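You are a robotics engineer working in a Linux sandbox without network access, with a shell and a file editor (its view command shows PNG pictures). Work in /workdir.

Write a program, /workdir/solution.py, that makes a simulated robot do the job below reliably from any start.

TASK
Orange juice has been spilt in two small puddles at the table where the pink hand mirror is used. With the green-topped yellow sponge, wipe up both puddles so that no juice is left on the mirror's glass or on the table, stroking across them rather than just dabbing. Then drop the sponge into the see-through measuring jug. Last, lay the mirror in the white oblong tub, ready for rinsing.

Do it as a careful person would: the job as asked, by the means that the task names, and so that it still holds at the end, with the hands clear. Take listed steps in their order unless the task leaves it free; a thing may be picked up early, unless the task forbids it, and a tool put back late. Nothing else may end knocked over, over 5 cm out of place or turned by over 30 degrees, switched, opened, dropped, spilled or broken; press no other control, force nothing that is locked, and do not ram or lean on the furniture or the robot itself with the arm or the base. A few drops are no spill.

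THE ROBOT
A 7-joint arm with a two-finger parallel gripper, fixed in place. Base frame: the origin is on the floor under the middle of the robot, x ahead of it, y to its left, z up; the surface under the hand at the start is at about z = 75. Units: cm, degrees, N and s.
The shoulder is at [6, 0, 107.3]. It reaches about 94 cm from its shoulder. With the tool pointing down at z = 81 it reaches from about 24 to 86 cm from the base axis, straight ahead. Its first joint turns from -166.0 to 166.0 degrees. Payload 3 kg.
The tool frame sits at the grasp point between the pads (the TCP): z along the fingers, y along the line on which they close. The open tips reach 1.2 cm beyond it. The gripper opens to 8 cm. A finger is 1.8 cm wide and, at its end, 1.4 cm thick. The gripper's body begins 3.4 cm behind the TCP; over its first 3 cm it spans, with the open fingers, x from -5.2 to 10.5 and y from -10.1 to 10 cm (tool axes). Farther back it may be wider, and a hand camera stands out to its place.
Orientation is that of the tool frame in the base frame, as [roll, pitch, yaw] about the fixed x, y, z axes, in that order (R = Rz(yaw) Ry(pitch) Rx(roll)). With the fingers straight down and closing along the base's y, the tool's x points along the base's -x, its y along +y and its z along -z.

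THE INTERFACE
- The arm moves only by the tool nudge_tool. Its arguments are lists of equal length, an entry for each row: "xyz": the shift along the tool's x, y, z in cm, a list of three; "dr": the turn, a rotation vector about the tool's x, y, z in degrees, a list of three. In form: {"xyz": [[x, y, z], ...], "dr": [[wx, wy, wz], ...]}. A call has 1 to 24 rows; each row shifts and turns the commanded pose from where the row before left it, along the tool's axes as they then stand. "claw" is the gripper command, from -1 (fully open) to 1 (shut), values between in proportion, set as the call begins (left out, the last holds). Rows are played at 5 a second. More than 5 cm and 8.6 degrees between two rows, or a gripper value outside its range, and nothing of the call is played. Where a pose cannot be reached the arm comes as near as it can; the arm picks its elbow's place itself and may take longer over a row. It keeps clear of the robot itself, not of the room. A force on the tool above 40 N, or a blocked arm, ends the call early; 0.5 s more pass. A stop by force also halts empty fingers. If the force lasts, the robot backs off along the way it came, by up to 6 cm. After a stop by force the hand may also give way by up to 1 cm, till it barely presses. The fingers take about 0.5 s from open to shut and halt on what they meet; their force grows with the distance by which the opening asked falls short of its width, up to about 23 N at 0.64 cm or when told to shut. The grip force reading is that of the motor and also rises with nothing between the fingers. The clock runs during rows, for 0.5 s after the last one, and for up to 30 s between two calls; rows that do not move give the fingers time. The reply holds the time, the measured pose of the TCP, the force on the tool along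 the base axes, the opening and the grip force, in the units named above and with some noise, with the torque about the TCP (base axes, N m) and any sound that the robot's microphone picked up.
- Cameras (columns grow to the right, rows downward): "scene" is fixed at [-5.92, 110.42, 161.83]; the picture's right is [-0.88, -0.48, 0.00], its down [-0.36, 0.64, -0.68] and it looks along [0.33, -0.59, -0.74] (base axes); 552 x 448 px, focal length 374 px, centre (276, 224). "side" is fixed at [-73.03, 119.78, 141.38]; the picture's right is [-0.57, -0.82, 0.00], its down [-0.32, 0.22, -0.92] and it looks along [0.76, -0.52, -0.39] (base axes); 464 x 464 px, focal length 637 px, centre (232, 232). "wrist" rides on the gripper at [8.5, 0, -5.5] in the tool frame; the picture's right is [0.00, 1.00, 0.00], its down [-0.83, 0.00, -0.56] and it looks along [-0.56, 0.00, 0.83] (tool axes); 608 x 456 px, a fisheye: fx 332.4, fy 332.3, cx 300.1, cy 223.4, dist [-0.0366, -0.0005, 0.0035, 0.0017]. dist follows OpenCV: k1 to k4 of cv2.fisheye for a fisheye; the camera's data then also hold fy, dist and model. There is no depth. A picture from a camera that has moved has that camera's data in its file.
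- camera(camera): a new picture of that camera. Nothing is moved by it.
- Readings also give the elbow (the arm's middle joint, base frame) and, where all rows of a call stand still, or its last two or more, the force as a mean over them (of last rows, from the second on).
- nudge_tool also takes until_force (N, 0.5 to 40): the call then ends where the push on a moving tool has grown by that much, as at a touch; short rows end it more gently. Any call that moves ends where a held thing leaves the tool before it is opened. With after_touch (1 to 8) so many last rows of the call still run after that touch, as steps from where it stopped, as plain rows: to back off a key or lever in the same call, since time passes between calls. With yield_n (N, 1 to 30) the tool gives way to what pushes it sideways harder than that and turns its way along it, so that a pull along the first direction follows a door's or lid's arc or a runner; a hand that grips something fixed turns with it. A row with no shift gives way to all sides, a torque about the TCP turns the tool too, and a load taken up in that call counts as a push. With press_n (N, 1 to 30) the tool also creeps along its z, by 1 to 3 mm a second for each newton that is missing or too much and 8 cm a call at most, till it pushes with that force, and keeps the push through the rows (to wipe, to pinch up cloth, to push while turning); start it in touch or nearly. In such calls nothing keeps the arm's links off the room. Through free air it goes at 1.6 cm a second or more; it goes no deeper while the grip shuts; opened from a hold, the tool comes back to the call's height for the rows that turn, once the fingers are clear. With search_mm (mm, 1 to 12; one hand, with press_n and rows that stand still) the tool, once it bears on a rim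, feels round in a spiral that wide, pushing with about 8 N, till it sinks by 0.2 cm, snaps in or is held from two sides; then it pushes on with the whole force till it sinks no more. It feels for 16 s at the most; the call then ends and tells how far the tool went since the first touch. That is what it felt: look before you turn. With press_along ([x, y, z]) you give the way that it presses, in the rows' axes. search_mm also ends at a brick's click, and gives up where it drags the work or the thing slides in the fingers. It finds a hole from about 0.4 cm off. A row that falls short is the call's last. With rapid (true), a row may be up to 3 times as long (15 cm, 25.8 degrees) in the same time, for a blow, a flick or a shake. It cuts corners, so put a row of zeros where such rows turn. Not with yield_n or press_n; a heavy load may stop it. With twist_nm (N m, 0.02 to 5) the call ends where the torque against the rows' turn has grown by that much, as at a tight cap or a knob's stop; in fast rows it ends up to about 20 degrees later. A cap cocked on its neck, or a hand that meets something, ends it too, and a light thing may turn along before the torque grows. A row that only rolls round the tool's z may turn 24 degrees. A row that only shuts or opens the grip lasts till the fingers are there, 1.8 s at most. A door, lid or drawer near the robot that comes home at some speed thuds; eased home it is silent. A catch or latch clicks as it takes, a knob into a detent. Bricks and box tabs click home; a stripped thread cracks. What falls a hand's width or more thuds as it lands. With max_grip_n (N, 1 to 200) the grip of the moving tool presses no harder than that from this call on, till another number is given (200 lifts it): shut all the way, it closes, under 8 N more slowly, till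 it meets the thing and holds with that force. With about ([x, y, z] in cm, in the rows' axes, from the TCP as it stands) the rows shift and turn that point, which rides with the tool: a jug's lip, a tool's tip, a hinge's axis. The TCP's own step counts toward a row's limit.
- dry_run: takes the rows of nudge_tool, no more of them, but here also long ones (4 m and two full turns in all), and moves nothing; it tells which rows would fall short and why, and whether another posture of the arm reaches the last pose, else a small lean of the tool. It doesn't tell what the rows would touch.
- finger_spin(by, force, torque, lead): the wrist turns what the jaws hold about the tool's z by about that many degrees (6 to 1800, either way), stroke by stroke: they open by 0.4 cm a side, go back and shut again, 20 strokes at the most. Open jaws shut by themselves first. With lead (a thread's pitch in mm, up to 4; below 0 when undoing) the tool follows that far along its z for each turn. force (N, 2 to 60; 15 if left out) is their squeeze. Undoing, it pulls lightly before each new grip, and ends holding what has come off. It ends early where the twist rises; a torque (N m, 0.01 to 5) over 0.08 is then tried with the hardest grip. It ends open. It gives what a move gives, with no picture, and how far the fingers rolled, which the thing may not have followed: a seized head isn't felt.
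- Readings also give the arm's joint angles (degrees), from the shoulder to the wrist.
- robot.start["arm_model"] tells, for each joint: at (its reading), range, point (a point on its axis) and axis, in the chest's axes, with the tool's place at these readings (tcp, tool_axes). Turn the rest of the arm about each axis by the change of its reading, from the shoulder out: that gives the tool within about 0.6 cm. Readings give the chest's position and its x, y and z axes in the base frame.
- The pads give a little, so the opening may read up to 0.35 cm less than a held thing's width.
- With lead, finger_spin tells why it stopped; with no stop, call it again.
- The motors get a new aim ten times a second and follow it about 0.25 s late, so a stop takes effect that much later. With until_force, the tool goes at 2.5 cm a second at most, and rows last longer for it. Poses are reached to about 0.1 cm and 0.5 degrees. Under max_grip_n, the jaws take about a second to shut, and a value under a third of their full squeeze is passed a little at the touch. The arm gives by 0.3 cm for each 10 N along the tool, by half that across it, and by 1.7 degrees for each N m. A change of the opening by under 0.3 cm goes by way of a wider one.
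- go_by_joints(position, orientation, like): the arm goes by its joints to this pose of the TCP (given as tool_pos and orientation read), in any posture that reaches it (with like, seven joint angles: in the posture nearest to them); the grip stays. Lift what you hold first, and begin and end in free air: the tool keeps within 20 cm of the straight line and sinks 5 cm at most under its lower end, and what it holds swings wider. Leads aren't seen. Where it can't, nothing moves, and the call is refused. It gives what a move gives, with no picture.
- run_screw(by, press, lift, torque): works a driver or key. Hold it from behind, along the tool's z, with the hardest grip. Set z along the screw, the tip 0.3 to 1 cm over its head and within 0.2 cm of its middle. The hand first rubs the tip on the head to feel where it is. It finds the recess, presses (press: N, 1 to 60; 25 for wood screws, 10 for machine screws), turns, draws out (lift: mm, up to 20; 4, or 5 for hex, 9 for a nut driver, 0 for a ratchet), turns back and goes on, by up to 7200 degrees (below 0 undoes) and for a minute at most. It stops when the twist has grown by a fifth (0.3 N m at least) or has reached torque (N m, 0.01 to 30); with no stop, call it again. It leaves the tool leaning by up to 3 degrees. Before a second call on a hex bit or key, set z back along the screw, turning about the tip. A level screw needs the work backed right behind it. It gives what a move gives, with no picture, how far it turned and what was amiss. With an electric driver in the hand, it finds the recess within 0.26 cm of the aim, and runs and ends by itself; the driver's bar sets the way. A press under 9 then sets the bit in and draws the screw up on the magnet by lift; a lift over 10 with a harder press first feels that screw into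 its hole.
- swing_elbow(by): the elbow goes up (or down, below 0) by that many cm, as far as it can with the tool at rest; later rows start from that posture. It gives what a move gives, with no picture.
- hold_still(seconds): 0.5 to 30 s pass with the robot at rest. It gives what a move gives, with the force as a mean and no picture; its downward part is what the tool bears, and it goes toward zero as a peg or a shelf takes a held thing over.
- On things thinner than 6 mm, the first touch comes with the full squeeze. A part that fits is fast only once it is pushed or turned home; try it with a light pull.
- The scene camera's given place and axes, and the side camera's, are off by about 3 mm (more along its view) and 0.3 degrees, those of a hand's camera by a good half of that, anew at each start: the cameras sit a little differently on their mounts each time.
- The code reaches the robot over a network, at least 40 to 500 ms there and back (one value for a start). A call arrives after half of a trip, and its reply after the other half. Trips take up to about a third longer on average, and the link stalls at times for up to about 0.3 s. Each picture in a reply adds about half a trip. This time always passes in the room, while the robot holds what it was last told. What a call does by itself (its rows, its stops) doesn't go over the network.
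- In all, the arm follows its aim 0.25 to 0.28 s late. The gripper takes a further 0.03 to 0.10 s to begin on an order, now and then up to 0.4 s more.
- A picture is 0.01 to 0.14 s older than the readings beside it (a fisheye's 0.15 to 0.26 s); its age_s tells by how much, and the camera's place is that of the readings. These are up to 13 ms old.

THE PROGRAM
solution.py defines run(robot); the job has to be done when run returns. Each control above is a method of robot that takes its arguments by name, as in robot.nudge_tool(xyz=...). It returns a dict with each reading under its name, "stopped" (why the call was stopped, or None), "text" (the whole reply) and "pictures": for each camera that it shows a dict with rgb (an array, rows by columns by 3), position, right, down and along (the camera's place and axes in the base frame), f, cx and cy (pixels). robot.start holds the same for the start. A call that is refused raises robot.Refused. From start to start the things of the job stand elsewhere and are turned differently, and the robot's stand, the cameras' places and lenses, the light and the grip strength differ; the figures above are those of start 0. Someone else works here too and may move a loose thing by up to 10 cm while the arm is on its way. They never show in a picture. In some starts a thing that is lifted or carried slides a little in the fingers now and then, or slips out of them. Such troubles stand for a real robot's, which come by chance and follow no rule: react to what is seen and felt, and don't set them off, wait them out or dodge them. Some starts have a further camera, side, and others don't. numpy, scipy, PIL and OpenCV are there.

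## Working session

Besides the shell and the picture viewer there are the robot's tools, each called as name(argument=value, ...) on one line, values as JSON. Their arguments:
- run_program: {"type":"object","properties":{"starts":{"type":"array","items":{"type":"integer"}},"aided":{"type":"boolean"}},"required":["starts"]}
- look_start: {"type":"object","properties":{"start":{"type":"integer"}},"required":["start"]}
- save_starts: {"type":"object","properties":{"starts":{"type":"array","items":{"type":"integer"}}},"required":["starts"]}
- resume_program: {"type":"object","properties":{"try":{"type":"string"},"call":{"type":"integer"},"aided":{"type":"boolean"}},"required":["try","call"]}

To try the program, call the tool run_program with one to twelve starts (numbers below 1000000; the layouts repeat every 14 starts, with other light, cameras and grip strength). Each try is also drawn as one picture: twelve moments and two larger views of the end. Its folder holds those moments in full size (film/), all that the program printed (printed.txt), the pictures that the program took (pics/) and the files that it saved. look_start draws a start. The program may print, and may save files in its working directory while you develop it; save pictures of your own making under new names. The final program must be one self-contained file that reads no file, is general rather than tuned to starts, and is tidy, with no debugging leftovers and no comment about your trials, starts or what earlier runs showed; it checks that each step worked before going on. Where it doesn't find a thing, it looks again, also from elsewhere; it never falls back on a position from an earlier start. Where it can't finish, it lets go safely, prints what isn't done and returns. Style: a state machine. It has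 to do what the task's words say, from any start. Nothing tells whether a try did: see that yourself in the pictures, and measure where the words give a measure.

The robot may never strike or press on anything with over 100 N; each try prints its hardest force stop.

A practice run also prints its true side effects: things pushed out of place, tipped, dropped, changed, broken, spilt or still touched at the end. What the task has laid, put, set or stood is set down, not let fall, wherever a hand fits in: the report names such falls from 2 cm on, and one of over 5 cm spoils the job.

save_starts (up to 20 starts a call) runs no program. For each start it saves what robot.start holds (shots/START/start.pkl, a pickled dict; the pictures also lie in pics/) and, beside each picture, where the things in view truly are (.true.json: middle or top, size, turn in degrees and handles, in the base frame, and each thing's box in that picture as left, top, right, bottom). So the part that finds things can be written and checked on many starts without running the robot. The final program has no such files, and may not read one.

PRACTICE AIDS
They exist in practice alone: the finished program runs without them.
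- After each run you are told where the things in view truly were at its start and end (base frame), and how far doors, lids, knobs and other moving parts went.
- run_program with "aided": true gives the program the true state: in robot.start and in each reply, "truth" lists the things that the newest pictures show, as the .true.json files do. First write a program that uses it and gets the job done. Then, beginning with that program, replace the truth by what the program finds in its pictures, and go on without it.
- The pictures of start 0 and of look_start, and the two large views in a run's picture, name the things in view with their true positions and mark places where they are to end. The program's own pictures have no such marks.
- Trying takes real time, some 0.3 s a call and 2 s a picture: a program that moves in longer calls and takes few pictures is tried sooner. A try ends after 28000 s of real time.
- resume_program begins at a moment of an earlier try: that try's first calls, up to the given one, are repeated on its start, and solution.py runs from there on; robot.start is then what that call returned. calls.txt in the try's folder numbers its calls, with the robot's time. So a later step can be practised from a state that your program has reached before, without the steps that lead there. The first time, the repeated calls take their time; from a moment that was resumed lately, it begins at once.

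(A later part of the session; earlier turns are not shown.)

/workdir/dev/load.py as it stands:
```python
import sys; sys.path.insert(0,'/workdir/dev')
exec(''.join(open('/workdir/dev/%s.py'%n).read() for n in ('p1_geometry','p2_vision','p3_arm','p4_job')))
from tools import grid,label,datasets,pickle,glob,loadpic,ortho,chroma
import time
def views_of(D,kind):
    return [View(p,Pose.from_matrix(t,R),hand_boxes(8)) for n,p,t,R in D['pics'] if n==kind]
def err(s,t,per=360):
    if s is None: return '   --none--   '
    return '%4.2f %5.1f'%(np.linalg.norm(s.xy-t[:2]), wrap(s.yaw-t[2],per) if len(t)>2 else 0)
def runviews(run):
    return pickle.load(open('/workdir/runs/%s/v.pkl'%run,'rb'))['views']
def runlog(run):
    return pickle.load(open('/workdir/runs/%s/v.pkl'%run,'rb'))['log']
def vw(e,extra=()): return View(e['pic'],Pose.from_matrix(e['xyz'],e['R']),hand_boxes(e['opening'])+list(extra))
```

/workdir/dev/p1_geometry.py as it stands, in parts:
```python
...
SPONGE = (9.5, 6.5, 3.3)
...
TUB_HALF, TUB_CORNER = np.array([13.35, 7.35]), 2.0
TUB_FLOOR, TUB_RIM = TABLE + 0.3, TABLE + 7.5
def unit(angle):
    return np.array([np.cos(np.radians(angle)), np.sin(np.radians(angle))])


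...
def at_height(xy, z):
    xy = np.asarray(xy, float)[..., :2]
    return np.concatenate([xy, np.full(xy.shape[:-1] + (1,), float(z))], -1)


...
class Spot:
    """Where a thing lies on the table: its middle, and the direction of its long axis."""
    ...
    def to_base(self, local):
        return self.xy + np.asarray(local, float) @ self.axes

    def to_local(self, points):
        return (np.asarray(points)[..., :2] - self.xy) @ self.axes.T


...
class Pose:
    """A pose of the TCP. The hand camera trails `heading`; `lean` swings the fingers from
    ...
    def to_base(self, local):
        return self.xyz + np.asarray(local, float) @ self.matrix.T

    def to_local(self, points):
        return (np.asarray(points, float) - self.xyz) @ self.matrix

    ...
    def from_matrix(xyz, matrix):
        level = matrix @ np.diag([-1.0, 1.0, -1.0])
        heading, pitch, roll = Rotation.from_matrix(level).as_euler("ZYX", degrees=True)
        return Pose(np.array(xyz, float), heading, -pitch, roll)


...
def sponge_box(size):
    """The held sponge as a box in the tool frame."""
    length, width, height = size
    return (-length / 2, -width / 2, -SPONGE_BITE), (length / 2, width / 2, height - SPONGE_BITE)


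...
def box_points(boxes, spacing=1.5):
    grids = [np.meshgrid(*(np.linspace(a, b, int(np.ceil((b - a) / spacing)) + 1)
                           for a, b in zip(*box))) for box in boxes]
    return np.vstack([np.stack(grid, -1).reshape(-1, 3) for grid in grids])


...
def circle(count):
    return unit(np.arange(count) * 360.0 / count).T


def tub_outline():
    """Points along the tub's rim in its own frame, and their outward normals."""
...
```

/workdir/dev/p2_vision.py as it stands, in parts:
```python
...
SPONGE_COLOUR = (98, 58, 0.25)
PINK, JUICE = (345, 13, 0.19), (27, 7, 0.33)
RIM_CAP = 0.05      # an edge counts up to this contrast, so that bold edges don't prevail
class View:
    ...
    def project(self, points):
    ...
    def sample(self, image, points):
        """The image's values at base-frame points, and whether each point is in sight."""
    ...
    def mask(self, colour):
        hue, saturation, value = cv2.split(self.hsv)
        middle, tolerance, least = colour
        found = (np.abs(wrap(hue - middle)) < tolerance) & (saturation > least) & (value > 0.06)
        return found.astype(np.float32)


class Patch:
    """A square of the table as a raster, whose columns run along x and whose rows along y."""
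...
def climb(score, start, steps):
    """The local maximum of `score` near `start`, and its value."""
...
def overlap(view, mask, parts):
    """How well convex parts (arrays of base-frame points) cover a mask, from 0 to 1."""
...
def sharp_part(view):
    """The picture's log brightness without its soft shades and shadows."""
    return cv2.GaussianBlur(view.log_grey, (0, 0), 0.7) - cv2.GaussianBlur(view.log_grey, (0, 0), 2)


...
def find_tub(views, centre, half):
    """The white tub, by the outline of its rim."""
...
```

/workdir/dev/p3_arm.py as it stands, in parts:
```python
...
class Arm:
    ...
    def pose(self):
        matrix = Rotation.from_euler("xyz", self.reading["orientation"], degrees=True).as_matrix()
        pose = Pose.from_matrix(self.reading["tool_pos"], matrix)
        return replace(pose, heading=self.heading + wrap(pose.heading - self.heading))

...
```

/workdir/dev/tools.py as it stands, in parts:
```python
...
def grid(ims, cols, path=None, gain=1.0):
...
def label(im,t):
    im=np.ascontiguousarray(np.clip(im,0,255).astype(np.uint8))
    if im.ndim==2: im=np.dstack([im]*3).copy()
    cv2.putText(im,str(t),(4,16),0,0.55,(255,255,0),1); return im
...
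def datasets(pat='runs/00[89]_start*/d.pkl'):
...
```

```bash
cd /workdir && cat > tmp/t1.py <<'EOF'
exec(open('/workdir/dev/load.py').read())
def parts(size,along,down,pitch):
    return [Rotation.from_euler("y",pitch,degrees=True).apply(box_points([sponge_box(size)],3.5))+[along,0,down]]
for run in ('013_start0','013_start6','013_start2'):
    n=0
    for e in runviews(run):
        if not 4.2<e['opening']<4.6 or e['state']=='lay_mirror': continue
        n+=1
        if n>9: break
        v=vw(e); tool=Pose.from_matrix(e['xyz'],e['R']); mask=v.mask(SPONGE_COLOUR)
        t0=time.time()
        f=lambda g:overlap(v,mask,[tool.to_base(p) for p in parts(SPONGE,*g)])
        b,q=climb(f,(0,0,0),(0.8,0.4,6))
        T=[o for o in e['truth'] if o['name']=='sponge']
        c=parts(SPONGE,*b)[0].mean(0)
        print(run,e['n'],np.round(b,1),'%.2f %.2f'%(f((0,0,0)),q),np.round(c,1),T and np.round(tool.to_local(T[0]['centre']),1),'%.2fs'%(time.time()-t0), T[0] if n==1 else '')
EOF
OMP_NUM_THREADS=1 python3 tmp/t1.py
cat > tmp/t2.py <<'EOF'
exec(open('/workdir/dev/load.py').read())
ims=[]
for run in ('013_start0','013_start6'):
    for e in runviews(run):
        if not 2.4<e['opening']<2.8: continue
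        v=vw(e); v.usable *= 1 - cv2.dilate(v.mask(PINK), np.ones((13, 13)))
        T=[o for o in e['truth'] if o['name']=='soaking tub']
        im=np.clip(v.rgb*(130/v.rgb.mean()),0,255).astype(np.uint8).copy()
        if T:
            T=T[0]; c=np.array(T.get('top',T.get('centre'))[:2]); t0=time.time(); s=find_tub([v],c,12)
            print(run,e['n'],c,T['yaw'],s,[(np.round(p,1).tolist(),round(q,2)) for p,q in sorted(find_tub.fits,key=lambda f:-f[1])[:2]],'%.1fs'%(time.time()-t0))
            for p in v.project(at_height(Spot(c,T['yaw']).to_base(tub_outline()[0][::3]),TUB_RIM)): cv2.circle(im,tuple(int(x) for x in p),1,(255,0,0),-1)
        ims.append(label(cv2.resize(im,None,fx=.7,fy=.7,interpolation=cv2.INTER_AREA),'%s %d'%(run,e['n'])))
grid(ims,4,'/workdir/tmp/a.png')
EOF
OMP_NUM_THREADS=1 python3 tmp/t2.py
```

```text
013_start0 33 [-0.3  0.3  0.9] 0.92 0.94 [-0.3  0.   0.8] [ 0.1 -0.   0.7] 0.05s {'name': 'sponge', 'centre': [26.4, 56.0, 83.3], 'corners': [[29.9, 60.1, 82.0], [21.5, 58.0, 81.9], [23.0, 51.9, 82.0], [31.4, 54.1, 82.0]], 'top_z': 84.9}
013_start0 36 [-0.1  0.4  2.2] 0.94 0.96 [-0.1  0.   1. ] [ 0.2 -0.1  0.7] 0.05s 
013_start0 51 [-0.2  0.4  2.4] 0.94 0.96 [-0.1  0.   1. ] [ 0.2 -0.   0.7] 0.06s 
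013_start0 54 [-0.1  0.4  1.5] 0.94 0.95 [-0.1  0.   1. ] [0.2 0.  0.7] 0.06s 
013_start0 69 [-0.2  0.4  2.3] 0.94 0.96 [-0.1  0.   1. ] [ 0.2 -0.1  0.8] 0.06s 
013_start0 72 [-0.2  0.4  1.9] 0.94 0.96 [-0.2  0.   1. ] [0.1 0.  0.8] 0.05s 
013_start0 87 [-0.1  0.4  1.9] 0.94 0.96 [-0.1  0.   1. ] [ 0.1 -0.   0.8] 0.05s 
013_start0 90 [-0.2  0.4  1.9] 0.94 0.96 [-0.2  0.   1. ] [ 0.1 -0.   0.7] 0.07s 
013_start0 92 [-0.2  0.4  2. ] 0.94 0.96 [-0.2  0.   1. ] [ 0.1 -0.   0.7] 0.06s 
013_start6 33 [-0.3  0.4 -0.1] 0.89 0.92 [-0.3  0.   1. ] [-0.2  0.   0.6] 0.04s {'name': 'sponge', 'centre': [55.4, 21.5, 83.7], 'corners': [[59.5, 18.1, 82.4], [57.3, 26.5, 82.4], [51.3, 25.0, 82.4], [53.5, 16.6, 82.3]], 'top_z': 85.3}
013_start6 36 [-0.5  0.5  2.5] 0.79 0.83 [-0.5  0.   1.1] [-0.2  0.   0.6] 0.05s 
013_start6 51 [-0.5  0.5  2.8] 0.90 0.95 [-0.4  0.   1.1] [-0.2  0.1  0.7] 0.05s 
013_start6 54 [-0.5  0.6  2.5] 0.85 0.90 [-0.5  0.   1.1] [-0.3  0.   0.6] 0.05s 
013_start6 69 [-0.5  0.5  2.6] 0.90 0.96 [-0.4  0.   1.1] [-0.2 -0.   0.6] 0.08s 
013_start6 72 [-0.5  0.6  2.5] 0.86 0.91 [-0.5  0.   1.1] [-0.2 -0.   0.6] 0.05s 
013_start6 87 [-0.5  0.5  2.6] 0.89 0.95 [-0.5  0.   1.1] [-0.2  0.   0.6] 0.05s 
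013_start6 90 [-0.5  0.6  2.5] 0.85 0.90 [-0.5  0.   1.1] [-0.3  0.   0.6] 0.05s 
013_start6 92 [-0.5  0.6  2.3] 0.87 0.93 [-0.5  0.   1.1] [-0.3  0.   0.6] 0.07s 
013_start2 34 [ -3.4   3.1 -15. ] 0.51 0.87 [-3.5  0.   3.6] [-2.5 -0.1  1.9] 0.07s {'name': 'sponge', 'centre': [56.3, 13.9, 83.1], 'corners': [[59.4, 9.6, 81.8], [59.2, 18.5, 81.8], [53.1, 18.3, 82.0], [53.3, 9.6, 82.1]], 'top_z': 84.9}
013_start2 37 [ -3.4   2.9 -13.6] 0.53 0.93 [-3.5  0.   3.5] [-2.5 -0.1  1.9] 0.07s 
013_start2 52 [ -3.3   3.  -16.8] 0.54 0.91 [-3.5  0.   3.5] [-2.5 -0.1  1.8] 0.06s 
013_start2 55 [ -3.7   3.1 -14.3] 0.52 0.93 [-3.8  0.   3.6] [-2.6 -0.1  1.9] 0.06s 
013_start2 70 [ -3.3   3.  -17.4] 0.53 0.92 [-3.5  0.   3.5] [-2.5 -0.1  1.9] 0.07s 
013_start2 73 [ -3.4   3.  -15.5] 0.53 0.94 [-3.6  0.   3.5] [-2.5 -0.1  1.9] 0.07s 
013_start2 76 [ -3.4   2.9 -15.7] 0.53 0.93 [-3.5  0.   3.4] [-2.5 -0.1  1.9] 0.06s 
013_start2 91 [ -3.4   3.  -15.5] 0.53 0.92 [-3.5  0.   3.6] [-2.6 -0.2  1.9] 0.06s 
013_start2 94 [ -3.4   3.  -16.5] 0.53 0.93 [-3.6  0.   3.5] [-2.6 -0.2  1.9] 0.06s 
013_start0 143 [25.3 85.4] 129.0 None [([47.9, 71.3, 135.9], np.float64(0.26)), ([49.3, 70.0, 134.6], np.float64(0.25))] 0.4s
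013_start0 148 [25.3 85.4] 129.0 Spot(xy=array([35.28807195, 91.68323393]), yaw=np.float64(134.3760963826935), size=()) [([35.3, 91.8, 133.7], np.float64(0.34)), ([35.2, 91.8, 134.5], np.float64(0.34))] 0.8s
013_start0 151 [25.3 85.4] 129.0 Spot(xy=array([21.01591171, 81.35858058]), yaw=np.float64(134.5730250815014), size=()) [([21.2, 81.4, 134.6], np.float64(0.39)), ([21.2, 81.4, 135.0], np.float64(0.39))] 0.5s
013_start0 154 [25.3 85.4] 129.0 None [([31.6, 83.2, 41.4], np.float64(0.27)), ([31.6, 83.1, 44.3], np.float64(0.27))] 0.4s
013_start0 158 [25.3 85.4] 129.0 Spot(xy=array([34.69153594, 92.20697221]), yaw=np.float64(133.08290734287135), size=()) [([34.6, 92.4, 133.2], np.float64(0.43)), ([34.6, 92.4, 133.1], np.float64(0.43))] 0.6s
013_start6 142 [86.3 32.5] 66.0 None [([63.3, 35.5, 65.9], np.float64(0.24)), ([63.9, 35.7, 69.4], np.float64(0.22))] 0.4s
013_start6 146 [86.3 32.5] 66.0 Spot(xy=array([70.32927201, 34.10451984]), yaw=np.float64(90.92732532033548), size=()) [([70.5, 34.1, 90.4], np.float64(0.45)), ([70.5, 33.4, 90.0], np.float64(0.45))] 0.6s
013_start6 149 [86.3 32.5] 66.0 Spot(xy=array([69.66551325, 33.53082134]), yaw=np.float64(90.27479878441613), size=()) [([69.7, 33.4, 90.3], np.float64(0.46)), ([86.1, 60.8, 89.8], np.float64(0.4))] 0.5s
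013_start6 152 [86.3 32.5] 66.0 Spot(xy=array([68.10774738, 37.13157902]), yaw=np.float64(90.59208564591455), size=()) [([68.3, 36.8, 89.6], np.float64(0.47)), ([68.3, 36.8, 89.7], np.float64(0.47))] 0.5s
013_start6 156 [86.3 32.5] 66.0 Spot(xy=array([77.1510297, 41.0387096]), yaw=np.float64(180.22471863956122), size=()) [([77.4, 40.5, 180.0], np.float64(0.37)), ([77.4, 40.5, -0.0], np.float64(0.37))] 0.7s
```

View /workdir/tmp/a.png

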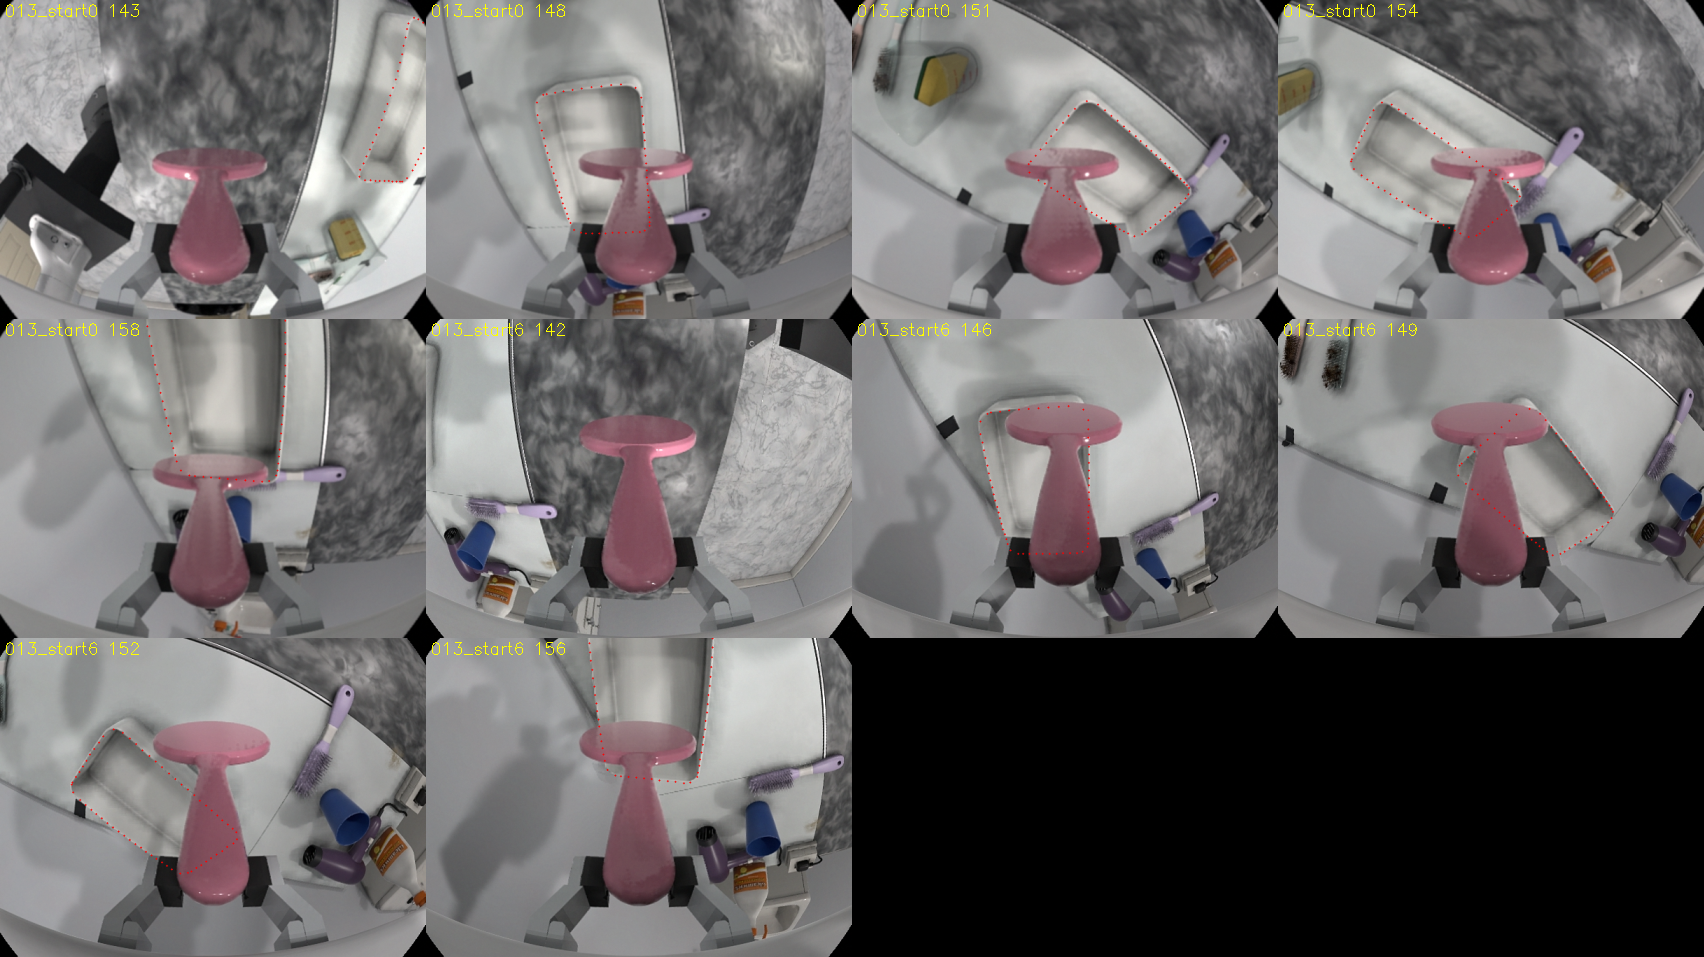

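```bash
cd /workdir && cat dev/tools.py && cat > tmp/t3.py <<'EOF'
exec(open('/workdir/dev/load.py').read())
DS=datasets()
D=DS[0] if isinstance(DS,list) else list(DS.values())[0]
print(type(DS),D.keys(),[p[0] for p in D['pics']])
print({k:v for k,v in D.items() if k not in('pics',)} if len(str(D.get('truth','')))<3000 else '')
EOF
python3 tmp/t3.py | cut -c1-1500
```

```text
import numpy as np, cv2, pickle, json, glob, os
def grid(ims, cols, path=None, gain=1.0):
    h=max(i.shape[0] for i in ims); w=max(i.shape[1] for i in ims)
    rows=(len(ims)+cols-1)//cols
    G=np.zeros((rows*h,cols*w,3),np.uint8)
    for k,i in enumerate(ims):
        if i.ndim==2: i=np.dstack([i]*3)
        G[k//cols*h:k//cols*h+i.shape[0],k%cols*w:k%cols*w+i.shape[1]]=np.clip(i*gain,0,255)
    if path: cv2.imwrite(path,G[...,::-1])
    return G
def label(im,t):
    im=np.ascontiguousarray(np.clip(im,0,255).astype(np.uint8))
    if im.ndim==2: im=np.dstack([im]*3).copy()
    cv2.putText(im,str(t),(4,16),0,0.55,(255,255,0),1); return im
def loadpic(path):
    d=json.load(open(path.replace('.png','.json')))
    d={k:(np.array(v) if isinstance(v,list) else v) for k,v in d.items()}
    d['rgb']=cv2.imread(path)[...,::-1].copy(); return d
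def project(pic, P):
    d=np.asarray(P,float)-pic['position']
    x,y,z=d@pic['right'],d@pic['down'],d@pic['along']
    if pic.get('model')=='fisheye':
        r=np.hypot(x,y)+1e-9; th=np.arctan2(r,z); k=pic['dist']; t2=th*th
        s=th*(1+t2*(k[0]+t2*(k[1]+t2*(k[2]+t2*k[3]))))/r
        return np.stack([pic['cx']+pic['f']*s*x,pic['cy']+pic['fy']*s*y],-1)
    z=np.maximum(z,1e-3)
    return np.stack([pic['cx']+pic['f']*x/z,pic['cy']+pic['f']*y/z],-1)
def ortho(pic,c,yaw,half,res,z,interp=cv2.INTER_CUBIC):
    a=np.radians(yaw); u=np.array([np.cos(a),np.sin(a)]); v=np.array([np.sin(a),-np.cos(a)])
    U,V=np.meshgrid(np.arange(-half[0],half[0]+1e-6,res),np.arange(-half[1],half[1]+1e-6,res))
    P=np.dstack([c[0]+U*u[0]+V*v[0],c[1]+U*u[1]+V*v[1],np.full_like(U,z)])
    uv=project(pic,P).astype(np.float32)
    return cv2.remap(pic['rgb'],uv[...,0],uv[...,1],interp)
def ticks(im,half,res):
    im=np.ascontiguousarray(np.clip(im,0,255).astype(np.uint8))
    for a in range(-int(half[0]),int(half[0])+1):
        for b in range(-int(half[1]),int(half[1])+1):
            x=int(round((a+half[0])/res)); y=int(round((b+half[1])/res))
            cv2.circle(im,(x,y),2 if (a%5==0 and b%5==0) else 0,(255,0,0) if (a%5==0 or b%5==0) else (0,0,255),-1)
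    return im
def chroma(o,s=3):
    o=o.astype(float); ch=(o[...,0]-o[...,2])/(o.mean(2)+1); ch=cv2.GaussianBlur(ch,(0,0),s); return ch-np.median(ch)
def datasets(pat='runs/00[89]_start*/d.pkl'):
    for f in sorted(glob.glob(pat),key=lambda f:int(f.split('start')[1].split('/')[0])):
        D=pickle.load(open(f,'rb')); D['n']=int(f.split('start')[1].split('/')[0])
        T={o['name']:o for o in D['truth']}
        j=T['measuring jug']; y=np.radians(j['yaw']); D['jug']=np.array(j['centre'][:2])-1.35*np.array([np.cos(y),np.sin(y)]); D['jugyaw']=j['yaw']
        t=[o for o in D['truth'] if o['name']=='soaking tub' and 'top' in o][0]; D['tub']=np.array([*t['top'][:2],t['yaw']])
        m=T['hand mirror']; D['mirror']=np.array([*m['centre'][:2],m['yaw']])
        s=T['sponge']; k=np.array(s['corners'])[:,:2]; e=max([k[1]-k[0],k[2]-k[1]],key=np.linalg.norm); D['sponge']=np.array([*s['centre'][:2],np.degrees(np.arctan2(e[1],e[0]))])
        D['by']={}
        for n,p,_,_ in D['pics']: D['by'].setdefault(n,[]).append(p)
        yield DTraceback (most recent call last):
  File "/workdir/tmp/t3.py", line 3, in <module>
    D=DS[0] if isinstance(DS,list) else list(DS.values())[0]
                                             ^^^^^^^^^
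AttributeError: 'generator' object has no attribute 'values'
```

```bash
cd /workdir && cat > tmp/tub2.py <<'EOF'
def tub_outline():
    """Points along the tub's rim in its own frame, and their outward normals."""
    points, normals = [], []
    for axis in (0, 1):
        reach = TUB_HALF[1 - axis] - TUB_CORNER
        for side in (-1, 1):
            normal = np.eye(2)[axis] * side
            for along in np.linspace(-reach, reach, int(5 * reach)):
                points.append(normal * TUB_HALF + np.eye(2)[1 - axis] * along)
                normals.append(normal)
    for normal in unit(np.add.outer([0, 90, 180, 270], [15, 30, 45, 60, 75]).ravel()).T:
        points.append(np.sign(normal) * (TUB_HALF - TUB_CORNER) + TUB_CORNER * normal)
        normals.append(normal)
    return np.array(points), np.array(normals)

def scan_for_tub(views, centre, half):
    """The poses at which a white rectangle of the tub's size has the clearest four sides."""
    patch = Patch(centre, half + 16, 0.3)
    size = patch.xy.shape[:2]
    plans = []
    for view in views:
        plan, seen = patch.plan(view, sharp_part(view), TUB_RIM)
        slope = [cv2.Sobel(plan, cv2.CV_32F, dx, 1 - dx, ksize=1) for dx in (1, 0)]
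        bright = patch.plan(view, view.log_grey, TUB_RIM)[0] > view.white_level - 0.5
        plans.append((slope, seen.astype(np.float32), bright))
    count = sum(seen for _, seen, _ in plans)
    in_sight, count = np.minimum(count, 1), np.maximum(count, 1)
    dark = sum(seen * ~bright for _, seen, bright in plans) / count
    edges = {yaw: sum(seen * np.minimum(np.abs(gx * np.float32(unit(yaw)[0])
                                               + gy * np.float32(unit(yaw)[1])), RIM_CAP)
                      for (gx, gy), seen, _ in plans) / count for yaw in range(0, 180, 3)}
    long, short = np.round(TUB_HALF / patch.cell).astype(int)
    best = []
    for yaw in edges:
        turn = cv2.getRotationMatrix2D(((size[1] - 1) / 2, (size[0] - 1) / 2), yaw, 1)
        across = cv2.warpAffine(edges[(yaw + 90) % 180] - edges[yaw], turn, size)
        hidden = cv2.warpAffine(1 - in_sight, turn, size) * RIM_CAP / 6
        sides = cv2.blur(hidden + across, (2 * long - 10, 3))
        ends = cv2.blur(hidden - across, (3, 2 * short - 10))
        four = [np.roll(sides, short, 0), np.roll(sides, -short, 0),
                np.roll(ends, long, 1), np.roll(ends, -long, 1)]
        inside = cv2.blur(cv2.warpAffine(dark + 0.4 * (1 - in_sight), turn, size, borderValue=1), (2 * long, 2 * short))
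        score = np.prod(np.maximum(four, RIM_CAP / 20), axis=0) ** 0.25 * (inside < 0.25)
        score = score.astype(np.float32)
        peaks = (score == cv2.dilate(score, np.ones((7, 7)))) & (score > 0.7 * score.max())
        middles = Spot(np.array(centre[:2]), yaw).to_base(patch.xy[peaks] - centre[:2])
        best += [(value, (*middle, yaw)) for value, middle in zip(score[peaks], middles)]
    return [pose for _, pose in sorted(best, reverse=True)[:10]]

def tub_fits(views, starts):
    points, normals = tub_outline()
    side = (np.round(np.degrees(np.arctan2(normals[:,1],normals[:,0]))/90+0.01).astype(int))%4
    images = [sharp_part(view) for view in views]
    steps = np.linspace(-0.35, 0.35, 5)[:, None, None]
    def per(pose, clutter_weight):
        spot = Spot(pose[:2], pose[2])
        rim, across = at_height(spot.to_base(points), TUB_RIM), at_height(normals @ spot.axes, 0)
        crosses = np.array([rim + steps * across, rim + steps * across[:, [1, 0, 2]] * [1, -1, 0]])
        total, count = np.zeros(len(points)), np.zeros(len(points))
        for view, image in zip(views, images):
            values, seen = view.sample(image, crosses.reshape(10, -1, 3))
            edge, clutter = np.minimum(np.ptp(values.reshape(2, 5, -1), axis=1) / 0.08, 1)
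            total += seen.all(0) * (edge - clutter_weight * clutter)
            count += seen.all(0)
        return total / np.maximum(count, 1), count>0
    def fit(pose,w):
        v,s=per(pose,w); return v.sum()/max(s.sum(),0.7*len(points))
    out=[]
    for start in starts:
        p,q=climb(lambda p: fit(p, 1), start, (0.3, 0.3, 1.5))
        v,s=per(p,1)
        S=np.bincount(side,v,4); N=np.bincount(side,s,4)
        g=np.prod(np.maximum((S+0.25*8)/(N+8),0.02))**0.25
        p2,_=climb(lambda p: fit(p, 0), p, (0.3, 0.3, 1))
        out.append((p2,q,g,S/np.maximum(N,1),N))
    return out
EOF
cat > tmp/t3.py <<'EOF'
exec(open('/workdir/dev/load.py').read())
exec(open('/workdir/tmp/tub2.py').read())
cases=[]
for D in datasets():
    if D['n']==0: print({k:len(v) for k,v in D['by'].items()})
    for k in D['by']:
        if 'tub' in k:
            V=views_of(D,k)
            cases.append(('L%d %s'%(D['n'],k),V,D['tub'],14))
for run,T in (('013_start0',np.array([25.3,85.4,129])),('013_start6',np.array([86.2,32.4,66]))):
    for e in runviews(run):
        if 2.4<e['opening']<2.8 and e['n']>144:
            v=vw(e); v.usable *= 1 - cv2.dilate(v.mask(PINK), np.ones((13, 13)))
            cases.append(('%s %d'%(run,e['n']),[v],T,14))
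rng=np.random.default_rng(0)
for name,V,T,h in cases:
    F=tub_fits(V,scan_for_tub(V,T[:2]+rng.uniform(-6,6,2),h))
    good=[f for f in F if np.linalg.norm(f[0][:2]-T[:2])<1.2]; bad=[f for f in F if np.linalg.norm(f[0][:2]-T[:2])>=1.2]
    G=max(good,key=lambda f:f[2],default=None); B=max(bad,key=lambda f:f[2],default=None)
    S=tub_fits(V,[T])[0]
    s=lambda f:'none' if f is None else 'q%.2f g%.2f e%.1f'%(f[1],f[2],np.linalg.norm(f[0][:2]-T[:2]))
    print(name,len(V),'| true',s(S),np.round(S[3],1),'| good',s(G),'| bad',s(B))
EOF
OMP_NUM_THREADS=1 python3 tmp/t3.py
```

```text
{'survey': 5, 'jug': 3, 'sponge': 1, 'mirror': 1, 'tub': 2}
L0 tub 2 | true q0.56 g0.48 e0.3 [0.5 0.8 0.6 0.3] | good q0.56 g0.50 e0.4 | bad q0.26 g0.19 e8.3
L1 tub 2 | true q0.55 g0.47 e0.0 [0.4 0.8 0.6 0.4] | good q0.56 g0.48 e0.1 | bad q0.31 g0.12 e17.0
L2 tub 2 | true q0.62 g0.46 e0.4 [0.2 0.7 0.6 0.7] | good q0.66 g0.55 e0.6 | bad none
L3 tub 2 | true q0.64 g0.54 e0.1 [0.6 0.8 0.4 0.6] | good q0.66 g0.58 e0.2 | bad q0.47 g0.43 e6.5
L4 tub 2 | true q0.49 g0.44 e0.2 [0.6 0.4 0.4 0.6] | good q0.53 g0.46 e0.1 | bad q0.17 g0.18 e3.3
L5 tub 2 | true q0.59 g0.55 e0.3 [0.8 0.6 0.7 0.4] | good q0.64 g0.59 e0.4 | bad none
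L6 tub 2 | true q0.60 g0.52 e0.1 [0.4 0.7 0.6 0.6] | good q0.72 g0.61 e0.1 | bad none
L7 tub 2 | true q0.51 g0.43 e0.0 [0.7 0.4 0.3 0.7] | good q0.54 g0.47 e0.0 | bad none
L8 tub 2 | true q0.61 g0.53 e0.1 [0.5 0.7 0.5 0.7] | good q0.61 g0.53 e0.3 | bad q0.46 g0.36 e5.2
L9 tub 2 | true q0.57 g0.51 e0.3 [0.4 0.5 0.7 0.6] | good q0.59 g0.53 e0.3 | bad none
L10 tub 2 | true q0.58 g0.53 e0.4 [0.5 0.4 0.8 0.7] | good q0.58 g0.53 e0.5 | bad q0.34 g0.29 e5.4
L11 tub 2 | true q0.58 g0.50 e0.2 [0.3 0.7 0.7 0.6] | good q0.58 g0.50 e0.1 | bad q0.43 g0.22 e27.1
L12 tub 2 | true q0.51 g0.47 e0.4 [0.8 0.6 0.5 0.3] | good q0.56 g0.51 e0.4 | bad q0.31 g0.31 e2.4
L13 tub 2 | true q0.55 g0.48 e0.0 [0.7 0.6 0.3 0.6] | good q0.55 g0.48 e0.0 | bad q0.23 g0.21 e8.0
013_start0 148 1 | true q0.53 g0.48 e0.2 [0.  0.7 0.7 0.7] | good q0.55 g0.50 e0.1 | bad q0.51 g0.45 e1.3
013_start0 151 1 | true q0.67 g0.48 e0.3 [0.6 0.9 0.6 0. ] | good q0.67 g0.48 e0.3 | bad q0.33 g0.21 e7.9
013_start0 154 1 | true q0.38 g0.31 e0.3 [0.1 0.6 0.6 0.1] | good q0.39 g0.35 e0.3 | bad q0.34 g0.28 e8.9
013_start0 158 1 | true q0.50 g0.38 e1.5 [0.  0.8 0.  0.5] | good none | bad q0.50 g0.41 e4.7
013_start6 146 1 | true q0.40 g0.48 e0.4 [0.  0.9 0.7 0.8] | good none | bad q0.19 g0.29 e2.1
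013_start6 149 1 | true q0.43 g0.40 e0.1 [0.5 0.8 0.5 0.3] | good q0.47 g0.44 e0.7 | bad q0.32 g0.31 e35.0
013_start6 152 1 | true q0.40 g0.40 e0.4 [0.  0.4 0.7 0.4] | good q0.45 g0.45 e0.4 | bad q0.52 g0.25 e17.1
013_start6 156 1 | true q0.54 g0.44 e0.2 [0.4 0.9 0.  0.7] | good q0.55 g0.47 e0.3 | bad q0.40 g0.28 e15.5
```

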